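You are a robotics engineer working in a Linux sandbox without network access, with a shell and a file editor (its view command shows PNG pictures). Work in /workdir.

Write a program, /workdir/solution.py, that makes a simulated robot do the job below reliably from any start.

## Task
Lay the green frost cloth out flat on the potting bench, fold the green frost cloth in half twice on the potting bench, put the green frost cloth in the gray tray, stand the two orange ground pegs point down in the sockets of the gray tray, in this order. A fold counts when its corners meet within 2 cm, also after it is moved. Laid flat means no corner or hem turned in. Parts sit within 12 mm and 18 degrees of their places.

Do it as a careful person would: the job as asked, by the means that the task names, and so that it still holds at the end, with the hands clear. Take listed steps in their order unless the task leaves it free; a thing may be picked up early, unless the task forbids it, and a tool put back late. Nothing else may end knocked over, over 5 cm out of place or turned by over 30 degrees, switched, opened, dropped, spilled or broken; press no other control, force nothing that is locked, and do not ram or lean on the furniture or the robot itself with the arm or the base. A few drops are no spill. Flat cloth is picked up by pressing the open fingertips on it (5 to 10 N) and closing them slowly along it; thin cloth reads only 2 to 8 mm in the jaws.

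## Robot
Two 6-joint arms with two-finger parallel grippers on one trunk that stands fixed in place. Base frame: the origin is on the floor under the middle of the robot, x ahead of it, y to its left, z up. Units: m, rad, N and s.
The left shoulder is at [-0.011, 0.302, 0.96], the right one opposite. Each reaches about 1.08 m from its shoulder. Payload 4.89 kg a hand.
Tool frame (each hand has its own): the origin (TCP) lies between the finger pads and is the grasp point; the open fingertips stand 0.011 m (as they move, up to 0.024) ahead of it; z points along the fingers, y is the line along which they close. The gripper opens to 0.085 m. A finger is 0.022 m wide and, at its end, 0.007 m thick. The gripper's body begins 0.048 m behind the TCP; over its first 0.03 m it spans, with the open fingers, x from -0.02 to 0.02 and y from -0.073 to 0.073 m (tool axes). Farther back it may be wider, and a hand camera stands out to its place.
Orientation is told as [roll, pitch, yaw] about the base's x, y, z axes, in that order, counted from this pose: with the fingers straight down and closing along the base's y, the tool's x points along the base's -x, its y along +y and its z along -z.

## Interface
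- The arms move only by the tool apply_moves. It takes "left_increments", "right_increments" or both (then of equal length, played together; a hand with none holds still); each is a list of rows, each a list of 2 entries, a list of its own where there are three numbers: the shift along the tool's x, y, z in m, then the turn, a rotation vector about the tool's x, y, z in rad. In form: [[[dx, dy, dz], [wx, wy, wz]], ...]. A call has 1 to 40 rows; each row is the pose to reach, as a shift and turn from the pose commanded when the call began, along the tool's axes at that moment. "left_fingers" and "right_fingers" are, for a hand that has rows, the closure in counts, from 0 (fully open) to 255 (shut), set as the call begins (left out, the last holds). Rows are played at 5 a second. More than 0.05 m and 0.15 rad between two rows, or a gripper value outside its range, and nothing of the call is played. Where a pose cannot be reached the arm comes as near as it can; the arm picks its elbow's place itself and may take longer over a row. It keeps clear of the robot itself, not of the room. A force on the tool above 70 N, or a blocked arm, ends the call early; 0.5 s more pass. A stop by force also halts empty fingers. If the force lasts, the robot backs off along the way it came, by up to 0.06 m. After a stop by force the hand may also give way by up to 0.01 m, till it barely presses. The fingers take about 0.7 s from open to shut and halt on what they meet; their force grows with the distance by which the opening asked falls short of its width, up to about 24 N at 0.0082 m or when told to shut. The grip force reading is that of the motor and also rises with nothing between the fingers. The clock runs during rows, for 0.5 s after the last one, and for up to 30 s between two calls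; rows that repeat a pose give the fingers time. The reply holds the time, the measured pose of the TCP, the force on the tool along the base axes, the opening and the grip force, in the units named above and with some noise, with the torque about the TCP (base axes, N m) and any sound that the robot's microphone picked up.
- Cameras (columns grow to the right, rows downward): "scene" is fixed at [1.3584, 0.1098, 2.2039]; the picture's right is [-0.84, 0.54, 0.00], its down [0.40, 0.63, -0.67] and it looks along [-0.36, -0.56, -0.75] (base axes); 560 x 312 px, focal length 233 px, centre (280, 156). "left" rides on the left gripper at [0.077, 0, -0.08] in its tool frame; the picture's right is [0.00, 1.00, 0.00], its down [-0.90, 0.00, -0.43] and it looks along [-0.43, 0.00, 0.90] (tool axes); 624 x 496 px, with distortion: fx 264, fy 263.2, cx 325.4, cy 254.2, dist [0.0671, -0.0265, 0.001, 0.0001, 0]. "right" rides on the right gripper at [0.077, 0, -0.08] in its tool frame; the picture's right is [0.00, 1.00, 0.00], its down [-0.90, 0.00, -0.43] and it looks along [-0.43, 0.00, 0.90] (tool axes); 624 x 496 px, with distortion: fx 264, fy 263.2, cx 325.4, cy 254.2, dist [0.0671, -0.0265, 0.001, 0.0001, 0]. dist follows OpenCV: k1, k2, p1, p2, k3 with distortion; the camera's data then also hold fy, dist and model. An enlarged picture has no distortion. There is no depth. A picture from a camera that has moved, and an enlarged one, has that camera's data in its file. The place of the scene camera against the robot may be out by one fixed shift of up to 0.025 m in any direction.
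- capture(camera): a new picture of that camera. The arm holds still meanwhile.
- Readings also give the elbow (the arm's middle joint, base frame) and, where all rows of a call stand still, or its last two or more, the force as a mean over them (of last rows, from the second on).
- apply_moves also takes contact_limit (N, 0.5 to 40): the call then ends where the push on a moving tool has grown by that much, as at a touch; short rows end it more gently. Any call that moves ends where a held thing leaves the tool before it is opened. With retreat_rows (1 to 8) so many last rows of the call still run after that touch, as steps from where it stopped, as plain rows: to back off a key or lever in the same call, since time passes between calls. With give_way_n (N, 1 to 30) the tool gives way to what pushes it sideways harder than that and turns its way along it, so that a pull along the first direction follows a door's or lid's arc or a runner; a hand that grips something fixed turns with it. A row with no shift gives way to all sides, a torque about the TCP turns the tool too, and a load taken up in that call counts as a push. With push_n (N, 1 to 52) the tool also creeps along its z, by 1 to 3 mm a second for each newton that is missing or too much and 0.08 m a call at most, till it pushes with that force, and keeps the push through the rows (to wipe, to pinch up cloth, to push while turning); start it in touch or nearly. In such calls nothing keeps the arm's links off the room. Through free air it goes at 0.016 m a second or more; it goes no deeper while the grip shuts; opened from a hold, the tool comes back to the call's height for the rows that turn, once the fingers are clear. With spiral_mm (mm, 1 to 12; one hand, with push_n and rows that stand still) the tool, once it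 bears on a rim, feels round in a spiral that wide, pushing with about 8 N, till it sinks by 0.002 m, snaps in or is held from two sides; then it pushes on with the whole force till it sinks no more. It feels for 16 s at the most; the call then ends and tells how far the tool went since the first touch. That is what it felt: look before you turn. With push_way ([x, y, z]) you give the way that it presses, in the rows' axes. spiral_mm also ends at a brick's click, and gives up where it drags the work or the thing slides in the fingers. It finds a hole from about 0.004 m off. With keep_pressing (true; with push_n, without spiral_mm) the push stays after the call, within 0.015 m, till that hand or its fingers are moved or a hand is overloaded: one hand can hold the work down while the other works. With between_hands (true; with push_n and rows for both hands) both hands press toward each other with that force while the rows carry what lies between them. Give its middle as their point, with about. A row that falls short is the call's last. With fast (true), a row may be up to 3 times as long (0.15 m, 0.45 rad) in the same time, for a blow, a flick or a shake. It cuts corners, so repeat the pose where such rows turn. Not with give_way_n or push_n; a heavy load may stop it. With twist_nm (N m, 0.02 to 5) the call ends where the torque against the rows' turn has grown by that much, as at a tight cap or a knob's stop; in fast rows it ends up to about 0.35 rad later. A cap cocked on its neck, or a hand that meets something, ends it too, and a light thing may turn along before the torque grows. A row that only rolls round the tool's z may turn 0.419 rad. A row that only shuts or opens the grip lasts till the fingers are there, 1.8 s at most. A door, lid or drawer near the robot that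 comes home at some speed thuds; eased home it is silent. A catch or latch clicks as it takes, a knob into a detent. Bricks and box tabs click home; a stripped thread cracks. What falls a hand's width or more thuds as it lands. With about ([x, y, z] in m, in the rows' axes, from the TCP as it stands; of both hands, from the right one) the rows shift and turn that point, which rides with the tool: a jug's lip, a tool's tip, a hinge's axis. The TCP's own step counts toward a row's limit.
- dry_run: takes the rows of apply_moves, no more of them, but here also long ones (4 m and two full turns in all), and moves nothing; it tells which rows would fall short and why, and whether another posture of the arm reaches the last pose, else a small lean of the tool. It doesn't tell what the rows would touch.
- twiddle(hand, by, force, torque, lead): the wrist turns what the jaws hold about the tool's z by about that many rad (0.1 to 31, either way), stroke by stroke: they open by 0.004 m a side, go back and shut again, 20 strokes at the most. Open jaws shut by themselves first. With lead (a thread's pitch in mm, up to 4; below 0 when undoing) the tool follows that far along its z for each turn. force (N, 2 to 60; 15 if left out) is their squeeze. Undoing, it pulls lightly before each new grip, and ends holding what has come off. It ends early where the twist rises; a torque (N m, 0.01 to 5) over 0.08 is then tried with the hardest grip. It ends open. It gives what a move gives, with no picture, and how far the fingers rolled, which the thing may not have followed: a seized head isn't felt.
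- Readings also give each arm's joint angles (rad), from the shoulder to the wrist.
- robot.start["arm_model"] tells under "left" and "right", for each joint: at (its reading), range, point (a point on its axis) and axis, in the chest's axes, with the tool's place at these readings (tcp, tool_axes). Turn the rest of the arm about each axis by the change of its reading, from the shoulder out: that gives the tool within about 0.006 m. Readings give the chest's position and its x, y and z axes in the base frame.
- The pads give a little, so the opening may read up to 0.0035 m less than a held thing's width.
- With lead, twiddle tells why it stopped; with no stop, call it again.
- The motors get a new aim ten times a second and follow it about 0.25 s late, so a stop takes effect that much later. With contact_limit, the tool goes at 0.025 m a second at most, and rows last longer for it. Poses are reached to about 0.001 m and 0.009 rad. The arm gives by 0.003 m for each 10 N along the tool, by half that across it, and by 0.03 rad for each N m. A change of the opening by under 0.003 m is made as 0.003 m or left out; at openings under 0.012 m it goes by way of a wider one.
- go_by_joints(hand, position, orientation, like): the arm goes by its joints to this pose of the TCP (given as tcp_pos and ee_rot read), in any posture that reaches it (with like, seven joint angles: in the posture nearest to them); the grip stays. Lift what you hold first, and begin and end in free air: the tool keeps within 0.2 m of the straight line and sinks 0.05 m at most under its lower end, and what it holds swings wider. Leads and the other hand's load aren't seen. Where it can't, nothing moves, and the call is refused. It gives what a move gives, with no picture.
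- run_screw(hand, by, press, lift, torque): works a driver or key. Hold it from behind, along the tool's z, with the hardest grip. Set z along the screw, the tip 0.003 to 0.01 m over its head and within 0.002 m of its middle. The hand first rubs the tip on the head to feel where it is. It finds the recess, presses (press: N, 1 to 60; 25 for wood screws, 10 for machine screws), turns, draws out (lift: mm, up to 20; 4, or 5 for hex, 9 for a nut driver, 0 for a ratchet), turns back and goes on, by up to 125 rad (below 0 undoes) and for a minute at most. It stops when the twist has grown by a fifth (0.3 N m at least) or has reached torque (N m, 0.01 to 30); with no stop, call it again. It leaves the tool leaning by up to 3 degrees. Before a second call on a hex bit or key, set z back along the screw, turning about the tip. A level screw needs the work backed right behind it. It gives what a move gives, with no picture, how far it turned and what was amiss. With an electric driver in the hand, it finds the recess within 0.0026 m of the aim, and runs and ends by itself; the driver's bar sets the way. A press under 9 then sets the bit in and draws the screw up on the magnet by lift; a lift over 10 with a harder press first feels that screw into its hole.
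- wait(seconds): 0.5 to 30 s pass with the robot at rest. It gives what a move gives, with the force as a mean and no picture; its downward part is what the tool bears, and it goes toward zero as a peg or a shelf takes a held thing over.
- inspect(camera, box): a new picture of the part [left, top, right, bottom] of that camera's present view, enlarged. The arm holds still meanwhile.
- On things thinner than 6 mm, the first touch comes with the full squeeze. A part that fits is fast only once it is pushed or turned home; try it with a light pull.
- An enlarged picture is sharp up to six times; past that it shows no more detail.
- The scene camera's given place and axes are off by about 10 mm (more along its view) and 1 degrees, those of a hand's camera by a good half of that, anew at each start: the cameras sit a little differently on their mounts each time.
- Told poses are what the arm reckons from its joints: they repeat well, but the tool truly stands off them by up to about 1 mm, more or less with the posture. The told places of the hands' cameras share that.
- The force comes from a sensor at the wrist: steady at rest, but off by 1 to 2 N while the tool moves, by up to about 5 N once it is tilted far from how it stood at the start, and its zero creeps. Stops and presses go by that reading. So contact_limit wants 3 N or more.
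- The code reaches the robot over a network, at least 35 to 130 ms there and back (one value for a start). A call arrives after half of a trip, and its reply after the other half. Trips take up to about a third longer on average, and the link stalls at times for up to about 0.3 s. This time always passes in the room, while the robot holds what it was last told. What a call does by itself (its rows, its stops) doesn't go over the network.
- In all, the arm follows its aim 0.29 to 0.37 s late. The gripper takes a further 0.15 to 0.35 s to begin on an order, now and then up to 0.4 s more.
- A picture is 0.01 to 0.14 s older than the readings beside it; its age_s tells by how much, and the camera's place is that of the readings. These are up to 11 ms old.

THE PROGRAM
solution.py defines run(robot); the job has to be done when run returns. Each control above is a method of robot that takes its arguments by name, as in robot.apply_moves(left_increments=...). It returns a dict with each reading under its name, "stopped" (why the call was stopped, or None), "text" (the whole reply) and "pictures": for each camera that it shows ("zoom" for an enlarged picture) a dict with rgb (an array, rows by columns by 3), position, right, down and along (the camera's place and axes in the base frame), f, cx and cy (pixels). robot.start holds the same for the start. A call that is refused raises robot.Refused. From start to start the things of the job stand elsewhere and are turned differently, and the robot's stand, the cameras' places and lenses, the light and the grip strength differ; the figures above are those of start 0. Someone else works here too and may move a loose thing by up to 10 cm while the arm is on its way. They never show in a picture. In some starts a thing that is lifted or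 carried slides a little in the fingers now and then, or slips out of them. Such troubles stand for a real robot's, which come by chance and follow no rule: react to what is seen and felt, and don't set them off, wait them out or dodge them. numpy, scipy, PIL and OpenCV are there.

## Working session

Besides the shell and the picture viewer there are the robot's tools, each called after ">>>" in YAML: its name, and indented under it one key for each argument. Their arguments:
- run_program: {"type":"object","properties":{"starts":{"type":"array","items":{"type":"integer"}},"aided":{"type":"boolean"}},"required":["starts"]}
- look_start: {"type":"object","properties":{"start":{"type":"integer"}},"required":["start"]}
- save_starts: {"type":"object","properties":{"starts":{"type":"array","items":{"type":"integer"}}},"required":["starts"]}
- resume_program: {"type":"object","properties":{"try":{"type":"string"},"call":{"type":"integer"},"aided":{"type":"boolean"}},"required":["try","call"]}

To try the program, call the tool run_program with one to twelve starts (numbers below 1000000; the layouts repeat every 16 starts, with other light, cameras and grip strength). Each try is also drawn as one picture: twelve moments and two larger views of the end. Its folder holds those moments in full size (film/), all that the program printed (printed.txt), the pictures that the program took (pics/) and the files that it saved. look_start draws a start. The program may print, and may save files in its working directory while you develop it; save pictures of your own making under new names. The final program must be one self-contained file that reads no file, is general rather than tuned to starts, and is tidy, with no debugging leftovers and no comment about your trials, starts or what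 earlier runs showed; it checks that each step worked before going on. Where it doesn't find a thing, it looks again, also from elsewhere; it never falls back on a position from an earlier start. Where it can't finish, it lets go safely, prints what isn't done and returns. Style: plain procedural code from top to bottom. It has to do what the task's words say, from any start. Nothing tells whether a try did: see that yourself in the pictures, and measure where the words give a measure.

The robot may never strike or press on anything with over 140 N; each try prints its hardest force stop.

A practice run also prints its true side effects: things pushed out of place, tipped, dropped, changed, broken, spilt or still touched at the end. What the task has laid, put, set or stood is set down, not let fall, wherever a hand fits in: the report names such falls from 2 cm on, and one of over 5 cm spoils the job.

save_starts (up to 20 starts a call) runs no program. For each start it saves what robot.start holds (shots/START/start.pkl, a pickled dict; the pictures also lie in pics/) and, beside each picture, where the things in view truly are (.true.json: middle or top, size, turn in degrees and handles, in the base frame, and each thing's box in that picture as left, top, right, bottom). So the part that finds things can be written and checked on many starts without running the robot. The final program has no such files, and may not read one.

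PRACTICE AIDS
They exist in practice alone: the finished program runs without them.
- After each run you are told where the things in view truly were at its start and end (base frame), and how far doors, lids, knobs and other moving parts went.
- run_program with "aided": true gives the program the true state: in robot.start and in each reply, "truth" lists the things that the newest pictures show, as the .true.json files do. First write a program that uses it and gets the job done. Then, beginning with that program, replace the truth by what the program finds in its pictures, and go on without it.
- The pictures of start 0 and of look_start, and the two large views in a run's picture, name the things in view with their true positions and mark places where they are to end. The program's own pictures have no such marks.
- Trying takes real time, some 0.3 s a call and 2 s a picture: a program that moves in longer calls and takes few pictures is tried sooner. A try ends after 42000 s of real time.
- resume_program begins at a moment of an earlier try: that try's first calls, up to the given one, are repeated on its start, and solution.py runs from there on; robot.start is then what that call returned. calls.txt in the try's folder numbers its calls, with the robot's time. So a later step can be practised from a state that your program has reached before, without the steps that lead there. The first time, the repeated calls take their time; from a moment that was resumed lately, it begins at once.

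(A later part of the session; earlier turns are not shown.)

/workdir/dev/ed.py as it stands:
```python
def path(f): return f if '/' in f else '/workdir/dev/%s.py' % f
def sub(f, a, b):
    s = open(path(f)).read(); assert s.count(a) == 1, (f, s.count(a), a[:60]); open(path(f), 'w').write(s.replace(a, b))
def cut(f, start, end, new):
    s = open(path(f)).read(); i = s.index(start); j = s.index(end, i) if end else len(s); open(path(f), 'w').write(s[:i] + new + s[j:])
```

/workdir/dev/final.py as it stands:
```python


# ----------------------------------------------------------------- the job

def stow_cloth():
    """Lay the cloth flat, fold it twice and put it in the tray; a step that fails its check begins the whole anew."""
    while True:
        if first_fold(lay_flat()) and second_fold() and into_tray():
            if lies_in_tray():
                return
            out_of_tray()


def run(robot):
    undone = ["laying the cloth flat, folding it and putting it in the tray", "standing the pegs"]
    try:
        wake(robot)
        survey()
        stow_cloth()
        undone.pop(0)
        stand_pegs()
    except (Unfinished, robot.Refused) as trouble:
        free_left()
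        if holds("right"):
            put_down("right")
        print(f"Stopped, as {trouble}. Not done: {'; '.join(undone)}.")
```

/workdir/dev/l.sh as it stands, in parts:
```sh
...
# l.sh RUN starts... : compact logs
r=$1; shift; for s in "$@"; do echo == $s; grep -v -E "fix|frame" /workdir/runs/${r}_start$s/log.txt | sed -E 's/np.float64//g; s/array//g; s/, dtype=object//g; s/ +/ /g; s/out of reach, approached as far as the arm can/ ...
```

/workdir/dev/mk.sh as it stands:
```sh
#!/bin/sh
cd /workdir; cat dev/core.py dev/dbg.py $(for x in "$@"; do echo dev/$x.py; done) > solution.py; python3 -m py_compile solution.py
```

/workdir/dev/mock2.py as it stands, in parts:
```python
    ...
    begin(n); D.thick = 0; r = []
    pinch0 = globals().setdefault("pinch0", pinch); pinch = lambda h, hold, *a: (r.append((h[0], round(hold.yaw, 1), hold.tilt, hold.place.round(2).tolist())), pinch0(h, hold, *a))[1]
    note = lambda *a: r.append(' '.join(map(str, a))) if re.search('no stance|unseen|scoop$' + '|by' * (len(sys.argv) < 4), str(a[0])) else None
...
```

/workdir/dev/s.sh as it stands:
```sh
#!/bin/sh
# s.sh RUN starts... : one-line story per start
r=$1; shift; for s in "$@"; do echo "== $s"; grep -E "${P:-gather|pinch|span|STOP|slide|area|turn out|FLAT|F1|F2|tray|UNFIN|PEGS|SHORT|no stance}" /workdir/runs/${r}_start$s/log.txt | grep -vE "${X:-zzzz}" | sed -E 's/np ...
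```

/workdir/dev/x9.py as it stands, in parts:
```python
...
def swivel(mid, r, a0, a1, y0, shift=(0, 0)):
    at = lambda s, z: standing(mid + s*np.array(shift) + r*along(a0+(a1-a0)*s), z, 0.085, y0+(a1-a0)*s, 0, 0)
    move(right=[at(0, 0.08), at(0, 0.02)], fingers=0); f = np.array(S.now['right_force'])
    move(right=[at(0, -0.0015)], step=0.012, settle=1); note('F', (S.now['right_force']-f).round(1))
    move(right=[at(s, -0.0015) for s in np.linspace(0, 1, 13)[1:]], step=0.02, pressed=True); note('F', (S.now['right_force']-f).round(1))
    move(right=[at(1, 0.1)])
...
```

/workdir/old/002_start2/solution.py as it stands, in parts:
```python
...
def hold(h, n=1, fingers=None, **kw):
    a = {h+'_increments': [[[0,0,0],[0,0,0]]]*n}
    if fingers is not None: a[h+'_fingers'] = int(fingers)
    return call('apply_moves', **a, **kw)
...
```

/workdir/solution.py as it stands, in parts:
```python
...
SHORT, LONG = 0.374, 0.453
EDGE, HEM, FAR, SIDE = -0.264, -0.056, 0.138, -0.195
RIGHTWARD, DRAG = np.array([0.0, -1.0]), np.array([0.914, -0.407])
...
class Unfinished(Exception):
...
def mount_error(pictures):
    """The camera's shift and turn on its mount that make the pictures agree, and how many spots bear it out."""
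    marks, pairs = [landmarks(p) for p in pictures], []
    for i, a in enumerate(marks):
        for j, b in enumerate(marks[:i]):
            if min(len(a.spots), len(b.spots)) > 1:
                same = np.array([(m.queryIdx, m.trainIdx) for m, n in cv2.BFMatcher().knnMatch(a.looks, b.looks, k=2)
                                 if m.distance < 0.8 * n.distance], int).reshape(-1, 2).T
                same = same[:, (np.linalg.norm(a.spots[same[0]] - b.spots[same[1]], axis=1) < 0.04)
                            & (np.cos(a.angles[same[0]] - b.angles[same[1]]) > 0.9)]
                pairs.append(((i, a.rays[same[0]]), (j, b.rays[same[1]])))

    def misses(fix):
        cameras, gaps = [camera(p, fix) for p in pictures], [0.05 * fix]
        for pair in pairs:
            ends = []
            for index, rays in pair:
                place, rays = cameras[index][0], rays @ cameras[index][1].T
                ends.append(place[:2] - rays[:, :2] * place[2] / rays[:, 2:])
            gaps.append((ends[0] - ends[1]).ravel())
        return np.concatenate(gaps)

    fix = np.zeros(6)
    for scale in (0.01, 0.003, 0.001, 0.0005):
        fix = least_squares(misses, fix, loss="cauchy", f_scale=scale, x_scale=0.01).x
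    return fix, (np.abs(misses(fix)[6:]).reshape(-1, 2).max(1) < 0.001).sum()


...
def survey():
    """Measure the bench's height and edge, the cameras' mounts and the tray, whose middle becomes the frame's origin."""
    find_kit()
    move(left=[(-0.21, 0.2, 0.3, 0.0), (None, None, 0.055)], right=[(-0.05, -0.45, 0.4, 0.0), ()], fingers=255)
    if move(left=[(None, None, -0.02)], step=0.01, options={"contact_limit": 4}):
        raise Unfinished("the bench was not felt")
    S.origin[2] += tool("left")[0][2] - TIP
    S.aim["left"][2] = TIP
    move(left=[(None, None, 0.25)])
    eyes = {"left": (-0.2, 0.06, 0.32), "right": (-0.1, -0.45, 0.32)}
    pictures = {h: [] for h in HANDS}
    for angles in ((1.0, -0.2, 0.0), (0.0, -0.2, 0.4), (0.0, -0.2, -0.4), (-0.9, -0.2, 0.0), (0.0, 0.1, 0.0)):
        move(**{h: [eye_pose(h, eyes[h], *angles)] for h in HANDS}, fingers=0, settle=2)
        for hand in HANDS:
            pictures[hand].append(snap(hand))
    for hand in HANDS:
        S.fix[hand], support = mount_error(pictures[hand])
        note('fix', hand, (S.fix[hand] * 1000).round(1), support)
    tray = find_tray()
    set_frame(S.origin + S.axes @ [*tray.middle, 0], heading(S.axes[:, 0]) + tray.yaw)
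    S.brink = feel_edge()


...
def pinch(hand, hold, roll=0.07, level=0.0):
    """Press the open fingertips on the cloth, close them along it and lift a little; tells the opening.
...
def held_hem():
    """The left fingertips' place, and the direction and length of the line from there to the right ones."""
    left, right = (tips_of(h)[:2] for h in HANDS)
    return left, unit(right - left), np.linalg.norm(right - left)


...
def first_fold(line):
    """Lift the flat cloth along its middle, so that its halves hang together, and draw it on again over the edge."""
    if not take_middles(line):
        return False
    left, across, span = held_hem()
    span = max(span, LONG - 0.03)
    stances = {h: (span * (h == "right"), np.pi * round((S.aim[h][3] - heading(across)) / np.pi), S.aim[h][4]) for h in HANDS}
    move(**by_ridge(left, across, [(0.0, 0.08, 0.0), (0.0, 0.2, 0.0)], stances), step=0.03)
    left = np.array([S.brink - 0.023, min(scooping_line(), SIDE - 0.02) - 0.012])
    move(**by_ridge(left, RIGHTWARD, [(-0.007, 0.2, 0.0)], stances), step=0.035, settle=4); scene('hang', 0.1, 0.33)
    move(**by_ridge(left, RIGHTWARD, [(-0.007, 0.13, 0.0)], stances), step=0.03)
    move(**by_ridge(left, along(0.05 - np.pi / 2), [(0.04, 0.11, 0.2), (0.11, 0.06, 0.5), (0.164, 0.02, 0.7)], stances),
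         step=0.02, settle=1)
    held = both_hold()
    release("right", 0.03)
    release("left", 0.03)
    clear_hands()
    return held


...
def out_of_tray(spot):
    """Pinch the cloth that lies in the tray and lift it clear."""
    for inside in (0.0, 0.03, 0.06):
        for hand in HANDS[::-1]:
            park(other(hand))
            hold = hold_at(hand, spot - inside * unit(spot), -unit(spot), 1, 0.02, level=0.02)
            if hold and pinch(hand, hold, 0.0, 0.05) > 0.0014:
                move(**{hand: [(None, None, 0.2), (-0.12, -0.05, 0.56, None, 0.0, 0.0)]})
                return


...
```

```bash
cd /workdir; sed -i 's/hold.place.round/hold.spot.round/' dev/mock2.py; python3 dev/mock2.py 0 1 9 11 5 14 2>&1 | cut -c1-200
cat > dev/clean.py <<'P'
"""Build the final program: core + flat + fold + pegs + final, with the development hooks cut out."""
import ast, builtins, re, sys
DEBUG = set('note shown scene scene2 keep pairs near inhand look oblique boxed spread_of dump truth'.split())
text = ''.join(open('/workdir/dev/%s.py' % f).read() for f in 'core flat fold pegs final'.split())
def debug(node):
    if not isinstance(node, (ast.Expr, ast.Assign)): return False
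    src = ast.unparse(node)
    if re.match(r'D\.', src): return True
    if isinstance(node, ast.Expr):
        v = node.value.values[-1] if isinstance(node.value, ast.BoolOp) else node.value
        return isinstance(v, ast.Call) and isinstance(v.func, ast.Name) and v.func.id in DEBUG
    return False
lines = text.split('\n')
for n in sorted((n for n in ast.walk(ast.parse(text)) if debug(n)), key=lambda n: (-n.lineno, -n.col_offset)):
    assert n.lineno == n.end_lineno
    l = lines[n.lineno - 1]; a, b = l[:n.col_offset], l[n.end_col_offset:]
    if a.rstrip().endswith(';'): l = a.rstrip()[:-1] + b
    elif b.lstrip().startswith(';'): l = a + b.lstrip()[1:].lstrip()
    else: l = a + b
    lines[n.lineno - 1] = l if l.strip() else None
out = '\n'.join(l for l in lines if l is not None)
tree = ast.parse(out)
top = {n.name for n in tree.body if isinstance(n, (ast.FunctionDef, ast.ClassDef))}
top |= {t.id for n in tree.body if isinstance(n, ast.Assign) for t in ast.walk(n) if isinstance(t, ast.Name) and isinstance(t.ctx, ast.Store)}
top |= {(a.asname or a.name) for n in tree.body if isinstance(n, (ast.Import, ast.ImportFrom)) for a in n.names}
used = {n.id for n in ast.walk(tree) if isinstance(n, ast.Name) and isinstance(n.ctx, ast.Load)}
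print('unused:', sorted(top - used - {'run'}))
for f in tree.body:
    if isinstance(f, ast.FunctionDef):
        stored = {n.id for n in ast.walk(f) if isinstance(n, ast.Name) and isinstance(n.ctx, ast.Store)}
        local = stored | {n.arg for n in ast.walk(f) if isinstance(n, ast.arg)} | {n.name for n in ast.walk(f) if isinstance(n, (ast.FunctionDef, ast.ExceptHandler))}
        loads = {n.id for n in ast.walk(f) if isinstance(n, ast.Name) and isinstance(n.ctx, ast.Load)}
        bad = loads - local - top - set(dir(builtins)); idle = local - loads - {'_', f.name}
        if bad or idle: print(f.name, 'undefined', bad, 'idle', idle)
print(len(out.split('\n')), 'lines; longest', max(map(len, out.split('\n'))))
open(sys.argv[1] if len(sys.argv) > 1 else '/workdir/dev/clean_out.py', 'w').write(out)
P
python3 dev/clean.py
```

```text
0 t 212 [True, ' scoop left [-0.291 -0.22 ] beyond 0.015 0.9 0.0', ('r', np.float64(-1.6), np.float64(0.0), [-0.13, -0.22]), True, ' scoop right [-0.291 -0.265] beyond 0.015 0.9 0.0', True, np.True_, 
     tray right touch<pinch 0.002 [[-0.45, 0.67, 0.36], [-0.08, 0.07, 0.02]]
     tray right press<pinch 0.016 [[-0.45, 0.67, 0.36], [-0.08, 0.07, 0.01]]
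     tray right pinch<<lambda> 0.016 [[-0.45, 0.67, 0.36], [-0.08, 0.07, 0.01]]
1 t 258 [True, ' scoop left [-0.291 -0.22 ] beyond 0.015 0.9 0.0', ('r', np.float64(-1.6), np.float64(0.0), [-0.13, -0.22]), True, ' scoop right [-0.291 -0.265] beyond 0.015 0.9 0.0', True, np.True_, 
     strain left lead<second_fold 0.0 [[-0.05, -0.25, 0.25], [-0.03, -0.43, 0.26]]
     tray right touch<pinch 0.002 [[-0.45, 0.51, 0.36], [-0.08, 0.07, 0.02]]
     tray right press<pinch 0.016 [[-0.45, 0.51, 0.36], [-0.08, 0.07, 0.01]]
     tray right pinch<<lambda> 0.016 [[-0.45, 0.51, 0.36], [-0.08, 0.07, 0.01]]
9 t 254 [True, ' scoop left [-0.291 -0.22 ] beyond 0.015 0.9 0.0', ('r', np.float64(-1.6), np.float64(0.0), [-0.13, -0.22]), True, ' scoop right [-0.291 -0.265] beyond 0.015 0.9 0.0', True, np.True_, 
     tray right touch<pinch 0.002 [[-0.45, 0.41, 0.36], [-0.08, 0.07, 0.02]]
     tray right press<pinch 0.016 [[-0.45, 0.41, 0.36], [-0.08, 0.07, 0.01]]
     tray right pinch<<lambda> 0.016 [[-0.45, 0.41, 0.36], [-0.08, 0.07, 0.01]]
11 t 216 [True, ' scoop left [-0.291 -0.27 ] beyond 0.015 0.6 0.0', ('r', np.float64(-1.6), np.float64(0.0), [-0.13, -0.27]), True, ' scoop left [-0.291 -0.275] beyond 0.015 0.7 0.0', True, np.True_, 
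     beam left scoop<take_stack 0.011 [[-0.29, -0.28, 0.0], [-0.13, -0.8, 0.36]]
     strain left park<free_left 0.009 [[-0.18, 0.03, 0.26], [-0.26, -0.48, 0.11]]
     beamk left scoop<take_stack 0.005 [[-0.29, -0.28, 0.0], [-0.13, -0.8, 0.36]]
     tray right touch<pinch 0.002 [[-0.3, 0.54, 0.36], [-0.08, 0.07, 0.02]]
     tray right press<pinch 0.016 [[-0.3, 0.54, 0.36], [-0.08, 0.07, 0.01]]
     tray right pinch<<lambda> 0.016 [[-0.3, 0.54, 0.36], [-0.08, 0.07, 0.01]]
5 t 200 [True, ' scoop left [-0.291 -0.22 ] beyond 0.015 0.9 0.0', ('r', np.float64(-1.6), np.float64(0.0), [-0.13, -0.22]), True, ' scoop left [-0.291 -0.265] beyond 0.015 0.9 0.0', True, np.True_, (
     tray right touch<pinch 0.025 [[-0.45, 0.64, 0.36], [-0.09, 0.06, 0.02]]
     tray right press<pinch 0.039 [[-0.45, 0.64, 0.36], [-0.09, 0.06, 0.0]]
     tray right pinch<<lambda> 0.039 [[-0.45, 0.64, 0.36], [-0.09, 0.06, 0.0]]
14 t 200 [True, ' scoop left [-0.291 -0.22 ] beyond 0.015 0.9 0.0', ('r', np.float64(-1.6), np.float64(0.0), [-0.13, -0.22]), True, ' scoop left [-0.291 -0.265] beyond 0.015 0.9 0.0', True, np.True_, 
     tray right touch<pinch 0.025 [[-0.45, 0.59, 0.36], [-0.09, 0.06, 0.02]]
     tray right press<pinch 0.039 [[-0.45, 0.59, 0.36], [-0.09, 0.06, 0.0]]
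     tray right pinch<<lambda> 0.039 [[-0.45, 0.59, 0.36], [-0.09, 0.06, 0.0]]
unused: ['HEM']
survey undefined set() idle {'support'}
take_end undefined set() idle {'across'}
1581 lines; longest 142
```

```bash
cd /workdir; python3 - <<'P'
import sys, re; sys.path.insert(0, '/workdir/dev')
from ed import *
sub('core', "EDGE, HEM, FAR, SIDE = -0.264, -0.056, 0.138, -0.195", "EDGE, FAR, SIDE = -0.264, 0.138, -0.195")
sub('core', "that make the pictures agree, and how many spots bear it out.", "that make the pictures agree.")
sub('core', "    return fix, (np.abs(misses(fix)[6:]).reshape(-1, 2).max(1) < 0.001).sum()", "    return fix")
sub('core', "S.fix[hand], support = mount_error", "S.fix[hand] = mount_error")
sub('core', ".round(1), support)", ".round(1))")
sub('fold', "    left, across, span = held_hem()\n    span -= 0.002\n", "    left, _, span = held_hem()\n    span -= 0.002\n")
sub('fold', "            if hold and pinch(hand, hold, 0.0, 0.05) > 0.0014:", "            if hold and abs(hold.tilt) < 0.25 and pinch(hand, hold, 0.0, 0.05) > 0.0014:")
P
python3 dev/mock2.py 0 1 9 5 14 13 3 2>&1 | grep -E "^[0-9]|pinch<" | cut -c1-100; python3 dev/clean.py; dev/mk.sh flat fold pegs main
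```

```text
0 t 212 [True, ' scoop left [-0.291 -0.22 ] beyond 0.015 0.9 0.0', ('r', np.float64(-1.6), np.float6
     tray right pinch<<lambda> 0.016 [[-0.45, 0.67, 0.36], [-0.08, 0.07, 0.01]]
1 t 258 [True, ' scoop left [-0.291 -0.22 ] beyond 0.015 0.9 0.0', ('r', np.float64(-1.6), np.float6
     tray right pinch<<lambda> 0.016 [[-0.45, 0.51, 0.36], [-0.08, 0.07, 0.01]]
9 t 254 [True, ' scoop left [-0.291 -0.22 ] beyond 0.015 0.9 0.0', ('r', np.float64(-1.6), np.float6
     tray right pinch<<lambda> 0.016 [[-0.45, 0.41, 0.36], [-0.08, 0.07, 0.01]]
5 t 201 [True, ' scoop left [-0.291 -0.22 ] beyond 0.015 0.9 0.0', ('r', np.float64(-1.6), np.float6
     tray left pinch<<lambda> 0.016 [[-0.08, 0.07, 0.01], [-0.25, -0.8, 0.36]]
14 t 200 [True, ' scoop left [-0.291 -0.22 ] beyond 0.015 0.9 0.0', ('r', np.float64(-1.6), np.float
     tray left pinch<<lambda> 0.016 [[-0.08, 0.07, 0.01], [-0.25, -0.8, 0.36]]
13 t 200 [True, ' scoop left [-0.291 -0.22 ] beyond 0.015 0.9 0.0', ('r', np.float64(-1.6), np.float
     tray right pinch<<lambda> 0.018 [[-0.45, 0.67, 0.36], [-0.08, 0.07, 0.01]]
3 t 202 [True, ' scoop left [-0.291 -0.22 ] beyond 0.015 0.9 0.0', ('r', np.float64(-1.6), np.float6
     tray left pinch<<lambda> 0.016 [[-0.08, 0.07, 0.01], [-0.25, -0.8, 0.36]]
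unused: []
1581 lines; longest 142
```

>>> run_program:
  starts: [32,33,34,35,37,39,40,41,42,43,45,46]
  aided: true

```text
start 32: the program ran to its end; ended at 1402 s after 691 calls; force stops 0; side effects: none; picture: runs/091_start32/film.png
truly, at the start (base frame, m): green frost cloth middle [0.709, -0.462, 0.825], its own corners [[0.666, -0.348, 0.801], [0.604, -0.456, 0.816], [0.807, -0.57, 0.801], [0.782, -0.418, 0.804]], 20% lying open; potting bench top [1.11, 0.11, 0.8], turned -90.0 degrees; gray tray top [0.864, -0.05, 0.817], turned -90.0 degrees; orange ground peg middle [0.637, 0.018, 0.82], turned 180.0 degrees; orange ground peg middle [0.637, -0.118, 0.82], turned 0.0 degrees
truly, at the end (base frame, m): green frost cloth middle [0.865, -0.038, 0.82], its own corners [[0.753, 0.038, 0.823], [0.748, 0.044, 0.821], [0.754, 0.042, 0.82], [0.751, 0.044, 0.818]], 26% lying open; gray tray top [0.865, -0.048, 0.817], turned -90.0 degrees; orange ground peg middle [0.708, 0.013, 0.865], turned 91.0 degrees; orange ground peg middle [0.707, -0.107, 0.865], turned 90.0 degrees; frost kit board middle [0.812, -0.05, 0.806], turned -90.0 degrees; gray tray middle [0.852, -0.048, 0.838], turned -90.0 degrees; small spray bottle trigger middle [0.93, -0.864, 0.98], turned to -0.0 degrees (shut 0.0, open 20.0); small spray bottle middle [0.92, -0.835, 0.912], turned 110.0 degrees; ball of twine middle [0.971, 0.19, 0.835], turned -89.0 degrees
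truly, parts that move: small spray bottle trigger turns from 0 (shut) to 20 (open) degrees: -0 at the start, -0 to -0 on the way, -0 at the end

start 33: the program ran to its end; ended at 1542 s after 770 calls; force stops 0; side effects: none; picture: runs/091_start33/film.png
truly, at the start (base frame, m): green frost cloth middle [0.34, -0.665, 0.82], its own corners [[0.395, -0.575, 0.801], [0.279, -0.554, 0.814], [0.28, -0.793, 0.806], [0.451, -0.769, 0.801]], 28% lying open; potting bench top [1.04, -0.459, 0.8], turned -135.0 degrees; gray tray top [0.752, -0.399, 0.817], turned -135.0 degrees; orange ground peg middle [0.64, -0.19, 0.82], turned 135.0 degrees; orange ground peg middle [0.544, -0.286, 0.82], turned -45.0 degrees
truly, at the end (base frame, m): green frost cloth middle [0.424, -0.606, 0.81], its own corners [[0.286, -0.786, 0.826], [0.239, -0.667, 0.81], [0.614, -0.466, 0.818], [0.559, -0.469, 0.824]], 30% lying open; potting bench top [1.04, -0.459, 0.8], turned -135.0 degrees; gray tray top [0.752, -0.399, 0.817], turned -135.0 degrees; orange ground peg middle [0.682, -0.246, 0.865], turned 45.0 degrees; orange ground peg middle [0.598, -0.331, 0.865], turned 45.0 degrees; small spray bottle trigger middle [0.224, -1.021, 0.98], turned to -0.0 degrees (shut 0.0, open 20.0); frost kit board middle [0.716, -0.362, 0.806], turned -135.0 degrees; gray tray middle [0.743, -0.39, 0.838], turned -135.0 degrees; small spray bottle middle [0.237, -0.993, 0.912], turned 65.0 degrees; potting scoop middle [0.938, -0.187, 0.821], turned -143.0 degrees; ball of twine middle [0.981, -0.308, 0.835], turned -136.0 degrees
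truly, parts that move: small spray bottle trigger turns from 0 (shut) to 20 (open) degrees: -0 at the start, -0 to -0 on the way, -0 at the end

start 34: the program ran to its end; ended at 1534 s after 781 calls; force stops 0; side effects: none; picture: runs/091_start34/film.png
truly, at the start (base frame, m): green frost cloth middle [0.59, -0.19, 0.827], its own corners [[0.567, -0.079, 0.801], [0.491, -0.189, 0.806], [0.673, -0.289, 0.801], [0.718, -0.173, 0.801]], 21% lying open; potting bench top [1.01, 0.41, 0.8], turned -90.0 degrees; gray tray top [0.764, 0.25, 0.817], turned -90.0 degrees; orange ground peg middle [0.537, 0.318, 0.82], turned 180.0 degrees; orange ground peg middle [0.537, 0.182, 0.82], turned 0.0 degrees; frost kit board middle [0.712, 0.25, 0.806], turned -90.0 degrees; gray tray middle [0.751, 0.25, 0.838], turned -90.0 degrees; potting scoop middle [0.749, 0.57, 0.821], turned -102.0 degrees; ball of twine middle [0.88, 0.49, 0.835], turned -83.0 degrees
truly, at the end (base frame, m): green frost cloth middle [0.551, -0.18, 0.801], its own corners [[0.457, 0.042, 0.782], [0.477, 0.034, 0.78], [0.482, -0.413, 0.802], [0.482, -0.405, 0.812]], 51% lying open; gray tray top [0.767, 0.251, 0.817], turned -91.0 degrees; orange ground peg middle [0.609, 0.312, 0.865], turned 107.0 degrees; orange ground peg middle [0.608, 0.192, 0.865], turned 90.0 degrees; frost kit board middle [0.712, 0.25, 0.806], turned -90.0 degrees; gray tray middle [0.754, 0.251, 0.838], turned -91.0 degrees; small spray bottle trigger middle [0.83, -0.564, 0.98], turned to -0.0 degrees (shut 0.0, open 20.0); small spray bottle middle [0.82, -0.535, 0.912], turned 110.0 degrees
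truly, parts that move: small spray bottle trigger turns from 0 (shut) to 20 (open) degrees: -0 at the start, -0 to -0 on the way, -0 at the end

start 35: the program ran to its end; ended at 1536 s after 842 calls; force stops 0; side effects: none; picture: runs/091_start35/film.png
truly, at the start (base frame, m): green frost cloth middle [0.739, -0.207, 0.825], its own corners [[0.725, -0.098, 0.801], [0.624, -0.178, 0.813], [0.799, -0.301, 0.801], [0.792, -0.153, 0.851]], 21% lying open; potting bench top [1.06, 0.36, 0.8], turned -90.0 degrees; gray tray top [0.814, 0.2, 0.817], turned -90.0 degrees; orange ground peg middle [0.587, 0.268, 0.82], turned 180.0 degrees; orange ground peg middle [0.587, 0.132, 0.82], turned 0.0 degrees; frost kit board middle [0.762, 0.2, 0.806], turned -90.0 degrees; gray tray middle [0.801, 0.2, 0.838], turned -90.0 degrees
truly, at the end (base frame, m): green frost cloth middle [0.605, -0.151, 0.802], its own corners [[0.503, -0.065, 0.788], [0.5, -0.068, 0.783], [0.505, -0.07, 0.777], [0.51, -0.081, 0.777]], 25% lying open; gray tray top [0.816, 0.202, 0.817], turned -91.0 degrees; orange ground peg middle [0.659, 0.263, 0.865], turned 90.0 degrees; orange ground peg middle [0.657, 0.144, 0.865], turned 91.0 degrees; frost kit board middle [0.762, 0.2, 0.806], turned -90.0 degrees; gray tray middle [0.803, 0.202, 0.838], turned -91.0 degrees; small spray bottle trigger middle [0.88, -0.614, 0.98], turned to -0.0 degrees (shut 0.0, open 20.0); small spray bottle middle [0.87, -0.585, 0.912], turned 110.0 degrees; ball of twine middle [0.922, 0.435, 0.835], turned -99.0 degrees
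truly, parts that move: small spray bottle trigger turns from 0 (shut) to 20 (open) degrees: -0 at the start, -0 to -0 on the way, -0 at the end

start 37: the program ran to its end; ended at 1450 s after 743 calls; force stops 0; side effects: none; picture: runs/091_start37/film.png
truly, at the start (base frame, m): green frost cloth middle [0.781, -0.205, 0.826], its own corners [[0.776, -0.092, 0.801], [0.669, -0.17, 0.813], [0.824, -0.338, 0.801], [0.79, -0.154, 0.869]], 18% lying open; potting bench top [1.16, 0.36, 0.8], turned -90.0 degrees; gray tray top [0.914, 0.2, 0.817], turned -90.0 degrees; orange ground peg middle [0.687, 0.268, 0.82], turned 180.0 degrees; orange ground peg middle [0.687, 0.132, 0.82], turned 0.0 degrees; frost kit board middle [0.862, 0.2, 0.806], turned -90.0 degrees; gray tray middle [0.901, 0.2, 0.838], turned -90.0 degrees
truly, at the end (base frame, m): green frost cloth middle [0.878, -0.198, 0.802], its own corners [[0.892, -0.412, 0.803], [0.723, -0.402, 0.816], [0.739, 0.031, 0.801], [0.917, 0.025, 0.804]], 75% lying open; gray tray top [0.917, 0.204, 0.817], turned -91.0 degrees; orange ground peg middle [0.759, 0.266, 0.865], turned 90.0 degrees; orange ground peg middle [0.759, 0.146, 0.865], turned 90.0 degrees; frost kit board middle [0.862, 0.2, 0.806], turned -90.0 degrees; gray tray middle [0.903, 0.204, 0.838], turned -91.0 degrees; small spray bottle trigger middle [0.98, -0.614, 0.98], turned to -0.0 degrees (shut 0.0, open 20.0); small spray bottle middle [0.97, -0.585, 0.912], turned 110.0 degrees
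truly, parts that move: small spray bottle trigger turns from 0 (shut) to 20 (open) degrees: -0 at the start, -0 to -0 on the way, -0 at the end

start 39: the program ran to its end; ended at 1500 s after 748 calls; force stops 0; side effects: none; picture: runs/091_start39/film.png
truly, at the start (base frame, m): green frost cloth middle [0.577, -0.203, 0.823], its own corners [[0.554, -0.091, 0.801], [0.471, -0.19, 0.806], [0.66, -0.313, 0.801], [0.695, -0.164, 0.801]], 23% lying open; potting bench top [0.96, 0.36, 0.8], turned -90.0 degrees; gray tray top [0.714, 0.2, 0.817], turned -90.0 degrees; orange ground peg middle [0.487, 0.268, 0.82], turned 180.0 degrees; orange ground peg middle [0.487, 0.132, 0.82], turned 0.0 degrees; gray tray middle [0.701, 0.2, 0.838], turned -90.0 degrees; frost kit board middle [0.662, 0.2, 0.806], turned -90.0 degrees; ball of twine middle [0.827, 0.441, 0.835], turned -105.0 degrees; potting scoop middle [0.705, 0.497, 0.821], turned -79.0 degrees; mycorrhizae pouch middle [0.959, 0.278, 0.854], turned -121.0 degrees; pouch top middle [1.019, 0.242, 0.927]; small spray bottle middle [0.77, -0.585, 0.912], turned 110.0 degrees; small spray bottle trigger middle [0.78, -0.614, 0.98], turned to -0.0 degrees (shut 0.0, open 20.0); plant label middle [0.828, 0.535, 0.801], turned -90.0 degrees
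truly, at the end (base frame, m): green frost cloth middle [0.58, -0.144, 0.828], its own corners [[0.601, -0.221, 0.812], [0.567, -0.178, 0.801], [0.746, -0.124, 0.831], [0.548, -0.138, 0.844]], 18% lying open; gray tray top [0.714, 0.2, 0.817], turned -90.0 degrees; orange ground peg middle [0.557, 0.259, 0.865], turned 113.0 degrees; orange ground peg middle [0.557, 0.139, 0.865], turned 91.0 degrees; frost kit board middle [0.662, 0.2, 0.806], turned -90.0 degrees; gray tray middle [0.701, 0.2, 0.838], turned -90.0 degrees; small spray bottle trigger middle [0.78, -0.614, 0.98], turned to -0.0 degrees (shut 0.0, open 20.0); small spray bottle middle [0.77, -0.585, 0.912], turned 110.0 degrees; potting scoop middle [0.705, 0.497, 0.821], turned -79.0 degrees
truly, parts that move: small spray bottle trigger turns from 0 (shut) to 20 (open) degrees: -0 at the start, -0 to -0 on the way, -0 at the end

start 40: the program ran to its end; ended at 1456 s after 767 calls; force stops 0; side effects: none; picture: runs/091_start40/film.png
truly, at the start (base frame, m): green frost cloth middle [0.63, -0.073, 0.824], its own corners [[0.604, 0.037, 0.801], [0.529, -0.065, 0.811], [0.716, -0.177, 0.801], [0.753, -0.035, 0.801]], 22% lying open; potting bench top [0.96, 0.46, 0.8], turned -90.0 degrees; gray tray top [0.714, 0.3, 0.817], turned -90.0 degrees; orange ground peg middle [0.487, 0.368, 0.82], turned 180.0 degrees; orange ground peg middle [0.487, 0.232, 0.82], turned 0.0 degrees; gray tray middle [0.701, 0.3, 0.838], turned -90.0 degrees; frost kit board middle [0.662, 0.3, 0.806], turned -90.0 degrees; ball of twine middle [0.821, 0.528, 0.835], turned -81.0 degrees; potting scoop middle [0.702, 0.636, 0.821], turned -89.0 degrees; mycorrhizae pouch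 middle [0.959, 0.378, 0.854], turned -121.0 degrees; pouch top middle [1.019, 0.343, 0.927]
truly, at the end (base frame, m): green frost cloth middle [0.687, -0.117, 0.801], its own corners [[0.877, -0.338, 0.811], [0.511, -0.347, 0.801], [0.496, 0.106, 0.805], [0.86, 0.103, 0.813]], 99% lying open; gray tray top [0.714, 0.3, 0.817], turned -90.0 degrees; orange ground peg middle [0.557, 0.361, 0.865], turned 136.0 degrees; orange ground peg middle [0.556, 0.24, 0.865], turned 112.0 degrees; frost kit board middle [0.662, 0.3, 0.806], turned -90.0 degrees; gray tray middle [0.701, 0.3, 0.838], turned -90.0 degrees; small spray bottle trigger middle [0.78, -0.514, 0.98], turned to -0.0 degrees (shut 0.0, open 20.0); small spray bottle middle [0.77, -0.485, 0.912], turned 110.0 degrees; ball of twine middle [0.821, 0.528, 0.835], turned -81.0 degrees
truly, parts that move: small spray bottle trigger turns from 0 (shut) to 20 (open) degrees: -0 at the start, -0 to -0 on the way, -0 at the end

start 41: the program ran to its end; ended at 1509 s after 800 calls; force stops 3, the hardest at 119 N; side effects: none; picture: runs/091_start41/film.png
truly, at the start (base frame, m): green frost cloth middle [0.403, -0.529, 0.823], its own corners [[0.45, -0.435, 0.801], [0.331, -0.432, 0.813], [0.396, -0.646, 0.805], [0.426, -0.566, 0.842]], 21% lying open; gray tray top [0.823, -0.328, 0.817], turned -135.0 degrees; orange ground peg middle [0.711, -0.119, 0.82], turned 135.0 degrees; orange ground peg middle [0.615, -0.216, 0.82], turned -45.0 degrees; small spray bottle middle [0.308, -0.923, 0.912], turned 65.0 degrees
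truly, at the end (base frame, m): green frost cloth middle [0.472, -0.539, 0.806], its own corners [[0.228, -0.605, 0.801], [0.367, -0.692, 0.815], [0.648, -0.407, 0.813], [0.57, -0.311, 0.801]], 48% lying open; potting bench top [1.11, -0.389, 0.8], turned -135.0 degrees; gray tray top [0.825, -0.331, 0.817], turned -135.0 degrees; orange ground peg middle [0.756, -0.178, 0.865], turned 45.0 degrees; orange ground peg middle [0.671, -0.261, 0.865], turned 45.0 degrees; small spray bottle trigger middle [0.295, -0.95, 0.98], turned to -0.0 degrees (shut 0.0, open 20.0); frost kit board middle [0.786, -0.291, 0.806], turned -135.0 degrees; gray tray middle [0.816, -0.322, 0.838], turned -135.0 degrees; small spray bottle middle [0.308, -0.923, 0.912], turned 65.0 degrees; potting scoop middle [1.019, -0.108, 0.821], turned -138.0 degrees; ball of twine middle [1.058, -0.23, 0.835], turned -112.0 degrees
truly, parts that move: small spray bottle trigger turns from 0 (shut) to 20 (open) degrees: -0 at the start, -0 to -0 on the way, -0 at the end

start 42: the program ran to its end; ended at 1538 s after 825 calls; force stops 0; side effects: mister tipped; mister was pushed out of place; picture: runs/091_start42/film.png
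truly, at the start (base frame, m): green frost cloth middle [0.573, -0.053, 0.821], its own corners [[0.549, 0.065, 0.801], [0.452, -0.025, 0.818], [0.618, -0.193, 0.809], [0.622, -0.045, 0.819]], 26% lying open; gray tray top [0.714, 0.35, 0.817], turned -90.0 degrees; orange ground peg middle [0.487, 0.418, 0.82], turned 180.0 degrees; orange ground peg middle [0.487, 0.282, 0.82], turned 0.0 degrees; small spray bottle middle [0.77, -0.435, 0.912], turned 110.0 degrees; frost kit board middle [0.662, 0.35, 0.806], turned -90.0 degrees; gray tray middle [0.701, 0.35, 0.838], turned -90.0 degrees
truly, at the end (base frame, m): green frost cloth middle [0.57, 0.022, 0.825], its own corners [[0.493, 0.093, 0.801], [0.527, 0.078, 0.801], [0.734, 0.042, 0.834], [0.735, 0.032, 0.836]], 19% lying open; gray tray top [0.715, 0.35, 0.817], turned -90.0 degrees; orange ground peg middle [0.557, 0.412, 0.865], turned 142.0 degrees; orange ground peg middle [0.557, 0.291, 0.865], turned 119.0 degrees; frost kit board middle [0.662, 0.35, 0.806], turned -90.0 degrees; gray tray middle [0.701, 0.351, 0.838], turned -90.0 degrees
truly, parts that move: small spray bottle trigger turns from 0 (shut) to 20 (open) degrees: -0 at the start, -0 to -0 on the way, -0 at the end

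start 43: the program ran to its end; ended at 1634 s after 874 calls; force stops 0; side effects: none; picture: runs/091_start43/film.png
truly, at the start (base frame, m): green frost cloth middle [0.374, -0.087, 0.828], its own corners [[0.309, 0.017, 0.801], [0.263, -0.108, 0.814], [0.476, -0.192, 0.801], [0.367, -0.023, 0.859]], 17% lying open; potting bench top [0.76, 0.46, 0.8], turned -90.0 degrees; gray tray top [0.514, 0.3, 0.817], turned -90.0 degrees; orange ground peg middle [0.287, 0.368, 0.82], turned 180.0 degrees; orange ground peg middle [0.287, 0.232, 0.82], turned 0.0 degrees; gray tray middle [0.501, 0.3, 0.838], turned -90.0 degrees; frost kit board middle [0.462, 0.3, 0.806], turned -90.0 degrees; pouch top middle [0.819, 0.343, 0.927]; mycorrhizae pouch middle [0.759, 0.378, 0.854], turned -121.0 degrees; ball of twine middle [0.612, 0.514, 0.835], turned -90.0 degrees; small spray bottle middle [0.57, -0.485, 0.912], turned 110.0 degrees
truly, at the end (base frame, m): green frost cloth middle [0.49, -0.105, 0.801], its own corners [[0.678, 0.11, 0.816], [0.337, 0.103, 0.812], [0.301, -0.329, 0.801], [0.665, -0.322, 0.813]], 98% lying open; gray tray top [0.516, 0.301, 0.817], turned -90.0 degrees; orange ground peg middle [0.325, 0.064, 0.81], turned -172.0 degrees; orange ground peg middle [0.359, 0.361, 0.865], turned 176.0 degrees; frost kit board middle [0.462, 0.3, 0.806], turned -90.0 degrees; gray tray middle [0.503, 0.301, 0.838], turned -90.0 degrees; potting scoop middle [0.5, 0.57, 0.821], turned -80.0 degrees; small spray bottle trigger middle [0.58, -0.514, 0.98], turned to -0.0 degrees (shut 0.0, open 20.0); ball of twine middle [0.612, 0.514, 0.835], turned -90.0 degrees; small spray bottle middle [0.57, -0.485, 0.912], turned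 110.0 degrees; plant label middle [0.628, 0.635, 0.801], turned -90.0 degrees; mycorrhizae pouch middle [0.759, 0.378, 0.854], turned -121.0 degrees
truly, parts that move: small spray bottle trigger turns from 0 (shut) to 20 (open) degrees: -0 at the start, -0 to -0 on the way, -0 at the end

start 45: the program ran to its end; ended at 1459 s after 787 calls; force stops 0; side effects: none; picture: runs/091_start45/film.png
truly, at the start (base frame, m): green frost cloth middle [0.647, -0.227, 0.827], its own corners [[0.635, -0.117, 0.801], [0.545, -0.22, 0.812], [0.717, -0.352, 0.801], [0.654, -0.163, 0.879]], 17% lying open; potting bench top [1.06, 0.31, 0.8], turned -90.0 degrees; gray tray top [0.814, 0.15, 0.817], turned -90.0 degrees; orange ground peg middle [0.587, 0.218, 0.82], turned 180.0 degrees; orange ground peg middle [0.587, 0.082, 0.82], turned 0.0 degrees; frost kit board middle [0.762, 0.15, 0.806], turned -90.0 degrees; gray tray middle [0.801, 0.15, 0.838], turned -90.0 degrees
truly, at the end (base frame, m): green frost cloth middle [0.604, -0.29, 0.802], its own corners [[0.53, -0.063, 0.801], [0.519, -0.084, 0.771], [0.532, -0.527, 0.802], [0.541, -0.508, 0.819]], 50% lying open; gray tray top [0.814, 0.15, 0.817], turned -90.0 degrees; orange ground peg middle [0.656, 0.21, 0.865], turned 90.0 degrees; orange ground peg middle [0.656, 0.09, 0.865], turned 90.0 degrees; frost kit board middle [0.762, 0.15, 0.806], turned -90.0 degrees; gray tray middle [0.801, 0.15, 0.838], turned -90.0 degrees; small spray bottle trigger middle [0.88, -0.664, 0.98], turned to -0.0 degrees (shut 0.0, open 20.0); small spray bottle middle [0.87, -0.635, 0.912], turned 110.0 degrees
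truly, parts that move: small spray bottle trigger turns from 0 (shut) to 20 (open) degrees: -0 at the start, -0 to -0 on the way, -0 at the end

start 46: the program ran to its end; ended at 1102 s after 573 calls; force stops 0; side effects: none; picture: runs/091_start46/film.png
truly, at the start (base frame, m): green frost cloth middle [0.789, -0.185, 0.828], its own corners [[0.78, -0.066, 0.801], [0.687, -0.142, 0.816], [0.849, -0.288, 0.807], [0.803, -0.12, 0.839]], 16% lying open; potting bench top [1.11, 0.41, 0.8], turned -90.0 degrees; gray tray top [0.864, 0.25, 0.817], turned -90.0 degrees; orange ground peg middle [0.637, 0.318, 0.82], turned 180.0 degrees; orange ground peg middle [0.637, 0.182, 0.82], turned 0.0 degrees; frost kit board middle [0.812, 0.25, 0.806], turned -90.0 degrees; gray tray middle [0.851, 0.25, 0.838], turned -90.0 degrees
truly, at the end (base frame, m): green frost cloth middle [0.861, 0.261, 0.82], its own corners [[0.748, 0.34, 0.819], [0.745, 0.338, 0.818], [0.748, 0.334, 0.824], [0.744, 0.34, 0.82]], 26% lying open; potting bench top [1.11, 0.41, 0.8], turned -90.0 degrees; gray tray top [0.864, 0.25, 0.817], turned -90.0 degrees; orange ground peg middle [0.637, 0.248, 0.82], turned 179.0 degrees; orange ground peg middle [0.631, 0.181, 0.82], turned 8.0 degrees; small spray bottle trigger middle [0.93, -0.564, 0.98], turned to -0.0 degrees (shut 0.0, open 20.0); small spray bottle middle [0.92, -0.535, 0.912], turned 110.0 degrees
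truly, parts that move: small spray bottle trigger turns from 0 (shut) to 20 (open) degrees: -0 at the start, -0 to -0 on the way, -0 at the end
```

```bash
cd /workdir; for s in 32 33 34 35 37 39 40 41 42 43 45 46; do echo "== $s"; grep -E "FLAT|scooped|no overhang|F2 K|tray K|VERDICT|RESULT False|UNFIN|STOP.*force" runs/091_start$s/log.txt | sed -E 's/np.float64//g; s/ +/ /g; s/FLAT.*/FLAT/; s/K \[[^ ]* //; s/STOP stopped in row [0-9]+ //; s/the force on the tool passed its limit at ([0-9]+ N).*/\1/; s/scooped 0.00/./' | cut -c1-100 | tr '\n' ';'; echo; done
```

```text
== 32
 242 FLAT; 270 RESULT False; 289 FLAT; 349 RESULT False; 758 FLAT; 797 RESULT False; 814 FLAT; 842 RESULT False; 860 FLAT; 888 RESULT False; 910 FLAT; 935 RESULT False; 958 FLAT; 998 RESULT False; 1020 FLAT; 1049 RESULT False; 1072 FLAT; 1148 .23 k0(-1,-0,-15) k1(1,-1,-21); 1192 F2 max3 21 max2 17; 1236 .4 k0(3,-1,-25) k1(-3,-1,-29) k2(-6,0,-19) k3(-8,2,-14); 1254 tray max3 9 max2 8; 1254 VERDICT True;
== 33
 1448 UNFINISHED the cloth does not lie flat;
== 34
 276 FLAT; 358 .17 k0(-2,0,-16) k1(-3,26,20); 388 .17 k0(2,-0,-19) k1(-2,25,21); 418 .17 k0(7,-1,-21) k1(-1,27,23); 421 RESULT False; 932 FLAT; 1010 .17 k2(1,0,-17) k3(-7,24,25); 1041 .21 k2(4,0,-21) k3(-5,24,25); 1087 F2 max3 207 max2 207; 1087 RESULT False; 1318 FLAT; 1398 .17 k0(0,0,-18) k1(-12,27,24); 1427 .17 k0(3,-0,-21) k1(-10,28,23); 1457 .17 k0(8,0,-22) k1(-9,28,25); 1460 RESULT False; 1460 UNFINISHED the cloth does not lie flat;
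== 35
 413 FLAT; 429 RESULT False; 433 FLAT; 510 .23 k2(0,1,-15) k3(3,-0,-15); 554 F2 max3 16 max2 9; 585 .37 k0(-2,2,-21) k1(3,2,-2) k2(-4,-0,-24) k3(-3,0,-23); 613 .37 k0(2,1,-23) k1(7,1,-1) k2(-1,-1,-27) k3(1,0,-27); 641 .39 k0(9,2,-26) k1(13,2,0) k2(4,-1,-31) k3(9,0,-30); 660 tray max3 36 max2 23; 660 VERDICT False; 661 tray max3 36 max2 23; 985 FLAT; 1059 .21 k2(2,-0,-20) k3(-1,12,6); 1102 F2 max3 175 max2 171; 1102 RESULT False; 1257 FLAT; 1334 .23 k0(-0,1,-12) k1(5,-0,-14); 1376 F2 max3 12 max2 9; 1406 .37 k0(-6,0,-20) k1(-6,1,-22) k2(-3,1,-18) k3(2,1,-1); 1435 .37 k0(-3,-1,-23) k1(-1,0,-26) k2(2,1,-22) k3(8,2,-0); 1462 .37 k0(4,-1,-28) k1(8,1,-28) k2(9,1,-23) k3(10,25,1); 1466 RESULT False; 1466 UNFINISHED the cloth does not lie flat;
== 37
 225 FLAT; 301 .16 k0(-4,1,-19) k1(-9,31,19); 334 .35 k0(1,1,-24) k1(-1,1,3); 389 F2 max3 31 max2 17; 428 .51 k0(-7,1,-27) k1(-5,-1,-7) k2(-7,3,-15) k3(-2,2,-22); 447 tray max3 23 max2 19; 447 VERDICT True; 448 tray max3 23 max2 19; 674 FLAT; 752 .24 k2(-1,2,-19) k3(2,0,-22); 819 F2 max3 25 max2 25; 850 .4 k0(4,1,-6) k1(-7,2,-15) k2(0,0,-29) k3(-4,1,-32); 869 tray max3 23 max2 21; 869 VERDICT True; 871 tray max3 23 max2 21; 1374 UNFINISHED the cloth does not lie flat;
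== 39
 259 FLAT; 345 .26 k0(-2,-0,-15) k1(1,-1,-15); 390 F2 max3 9 max2 8; 423 .36 k0(-1,-2,-22) k1(-3,-1,-22) k2(-9,0,-19) k3(2,1,2); 452 .36 k0(2,-2,-26) k1(1,-1,-27) k2(-4,0,-22) k3(3,1,5); 481 .4 k0(8,-2,-30) k1(8,0,-29) k2(2,1,-26) k3(6,2,4); 500 tray max3 29 max2 27; 500 VERDICT True; 502 tray max3 29 max2 27; 1403 UNFINISHED the cloth does not lie flat;
== 40
 260 FLAT; 331 .2 k0(-2,1,-14) k1(-10,27,17); 374 F2 max3 184 max2 182; 374 RESULT False; 1380 UNFINISHED the cloth does not lie flat;
== 41
 618 FLAT; 658 (right hand): 82 N; 676 (right hand): 119 N; 694 (right hand): 82 N; 723 RESULT False; 1404 UNFINISHED the cloth does not lie flat;
== 42
 1346 FLAT; 1418 .24 k2(1,0,-16) k3(5,-1,-17); 1453 RESULT False; 1453 UNFINISHED the cloth does not lie flat;
== 43
 472 FLAT; 498 RESULT False; 502 FLAT; 602 .23 k0(9,-0,-17) k1(-7,0,8); 657 F2 max3 34 max2 24; 688 .39 k0(14,2,-31) k1(2,-1,-11) k2(3,2,-10) k3(-6,2,-22); 707 tray max3 28 max2 23; 707 VERDICT False; 708 tray max3 28 max2 23; 1436 UNFINISHED the cloth does not lie flat; 1634 UNFINISHED the pegs do not both stand in the sockets;
== 45
 521 FLAT; 600 .16 k0(-1,-0,-18) k1(-14,29,16); 627 .23 k0(4,-0,-22) k1(-6,0,-13); 670 F2 max3 23 max2 22; 701 .32 k0(-1,0,-27) k1(4,-0,-19) k2(-13,1,-8) k3(-16,0,-10); 729 .36 k0(4,1,-29) k1(9,-1,-23) k2(-9,1,-9) k3(-10,1,-13); 758 .4 k0(6,1,-31) k1(13,-0,-29) k2(-5,1,-14) k3(-6,0,-19); 777 tray max3 20 max2 17; 777 VERDICT True; 778 tray max3 20 max2 17; 1252 FLAT; 1283 RESULT False; 1303 FLAT; 1383 scooped 0.0 k0(-18,15,10) k1(5,34,34); 1386 RESULT False; 1386 UNFINISHED the cloth does not lie flat;
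== 46
 233 FLAT; 312 .28 k0(-0,0,-14) k1(0,-1,-6); 356 F2 max3 21 max2 16; 388 .4 k0(-1,-1,-23) k1(-2,0,-26) k2(-9,1,-16) k3(-1,1,-12); 407 tray max3 9 max2 8; 407 VERDICT True; 408 tray max3 9 max2 8; 846 FLAT; 935 .28 k2(-4,1,-13) k3(3,-0,-16); 979 F2 max3 21 max2 13; 1010 .44 k0(-7,1,-20) k1(-4,1,-13) k2(3,-1,-21) k3(-2,-0,-26); 1029 tray max3 8 max2 7; 1029 VERDICT True; 1102 UNFINISHED the pegs do not both stand in the sockets;
```

```bash
cd /workdir; P="pinch|span|STOP|slide|area|turn out|FLAT|RESULT|VERD|UNFIN|SHORT|no stance" X="held thing" dev/s.sh 091 42 40 39 | sed -E 's/ p-?[0-9]+( -?[0-9]+)*//g; s/ gaps [^T]*T/ T/g' | cut -c1-3300
```

```text
== 42
;41 A.25;49 R .2 k0;40;77 L .16 k2;20;86 L .16 k2;19;105 SPAN 0.511;126 R .24 k3;14;137 SPAN 0.284;181 L .2 k1;24;198 SPAN 0.471;218 R .16 k0;22;228 R .16 k0;5;238 SPAN 0.330;280 L 0.0 k2;34;302 L .12 k2;48;322 L .24 k2;25;339 SPAN 0.486;362 R .2 k1;38;386 SPAN 0.468;404 A.37;412 R .16 k1;21;421 R .16 k1;19;431 L .27 k3;44;449 SPAN 0.459;470 A.62;490 R .2 k0;22;520 A.33;528 R .2 k0;24;592 A.31;595 no stance R [ -0.74420606];598 A.30;606 R .12 k3;20;616 R .24 k3;13;640 L .24 k0;27;651 SPAN 0.368;673 R .2 k1;13;685 SPAN 0.233;733 L .27 k3;27;752 SPAN 0.467;773 R .16 k0;17;783 R .2 k0;7;796 SPAN 0.387;814 A.66;838 R .24 k1;18;858 L .27 k2;38;872 SPAN 0.384;890 A.74;906 R .12 k0;23;936 R .2 k0;7;956 L .32 k3;54;966 SPAN 0.358;1011 L .2 k2;7;1030 SPAN 0.567;1052 R .16 k3;19;1061 R .2 k3;23;1073 SPAN 0.337;1138 A.43;1146 R .16 k1;15;1156 R .24 k1;11;1183 L .2 k3;23;1204 SPAN 0.570;1226 R .16 k0;22;1235 R .16 k0;3;1247 SPAN 0.412;1266 A.72;1285 R .24 k1;24;1310 L .2 k2;22;1326 SPAN 0.450;1346 area 1.00 T 1.0;1346 FLAT sides [374. 455. 373. 454.] T False;1453 UNFINISHED the cloth does not lie flat
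== 40
;43 A.21;52 R .2 k2;67;105 L .12 k0;23;115 L .2 k0;6;136 SPAN 0.523;173 R .24 k3;109;186 SPAN 0.463;206 A.48;214 R .24 k2;30;225 L .2 k1;25;240 SPAN 0.426;260 A.98 T 0.99;260 FLAT sides [371. 442. 372. 454.] T False;376 A.30;384 R .24 k1;77;409 L .2 k2;11;426 SPAN 0.401;448 R .16 k1;5;458 R .16 k1;6;472 SPAN 0.426;491 A.77;511 R .2 k0;22;522 L .28 k3;18;536 SPAN 0.435;557 A.22;566 R .16 k2;44;576 R .2 k2;43;602 L .16 k1;26;612 L .16 k1;47;625 SPAN 0.307;661 R .28 k3;44;673 R .24 k1;40;683 SPAN 0.164;718 L .2 k1;24;736 SPAN 0.427;771 R .2 k3;30;785 SPAN 0.540;807 R .16 k0;24;817 R .16 k0;23;827 SPAN 0.330;902 A.28;924 R .2 k2;17;966 L .16 k0;24;976 L .2 k0;2;996 SPAN 0.576;1029 R .24 k3;24;1043 SPAN 0.394;1062 A.34;1071 R .24 k1;25;1131 A.40;1141 R .16 k0;22;1151 R .2 k0;8;1195 L .16 k2;22;1216 L .24 k2;12;1236 SPAN 0.585;1259 R .16 k1;4;1269 R .16 k1;8;1281 SPAN 0.420;1300 A.79;1320 R .16 k0;22;1343 R .2 k0;6;1352 L .2 k3;24;1367 SPAN 0.431;1380 UNFINISHED the cloth does not lie flat
== 39
;44 A.22;53 R .2 k3;25;90 L .2 k1;24;110 SPAN 0.529;133 R .17 k2;23;142 R .17 k2;12;153 SPAN 0.412;172 A.78;195 R .33 k3;12;205 L .17 k0;22;216 L .17 k0;15;228 SPAN 0.423;248 A.99 T 1.0;257 plough;259 A.99 T 1.0;259 FLAT sides [373. 451. 379. 455.] T True;500 TRAY sides [232. 190. 229. 186.] T True;502 TRAY sides [232. 190. 229. 186.] gaps [9,4,3,2] dent;6 A.252;521 R 0.0 .23 k0;28;553 L .17 k2;23;564 L .17 k2;13;584 SPAN 0.536;620 R .26 k3;12;634 SPAN 0.313;699 L .23 k1;3;718 SPAN 0.558;742 R .17 k0;22;752 R .2 k0;6;763 SPAN 0.332;805 L .17 k2;21;815 L .2 k2;6;837 SPAN 0.562;873 R .2 k1;14;888 SPAN 0.412;908 A.36;921 R .26 k1;13;953 L .17 k3;2;964 L .2 k3;3;986 SPAN 0.560;1008 R .17 k2;22;1019 R .2 k2;6;1031 SPAN 0.326;1070 L .26 k0;12;1088 SPAN 0.537;1124 R .23 k3;22;1136 SPAN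 0.357;1179 L .33 k0;19;1194 SPAN 0.395;1217 R .23 k2;37;1232 SPAN 0.512;1267 R .26 k3;24;1279 R .17 k1;6;1289 R .2 k1;1;1299 SPAN 0.241;1339 L .2 k3;23;1358 SPAN 0.577;1382 R .13 k2;24;1392 R .17 k2;22;1403 SPAN 0.335;1403 UNFINISHED the cloth does not lie flat
```

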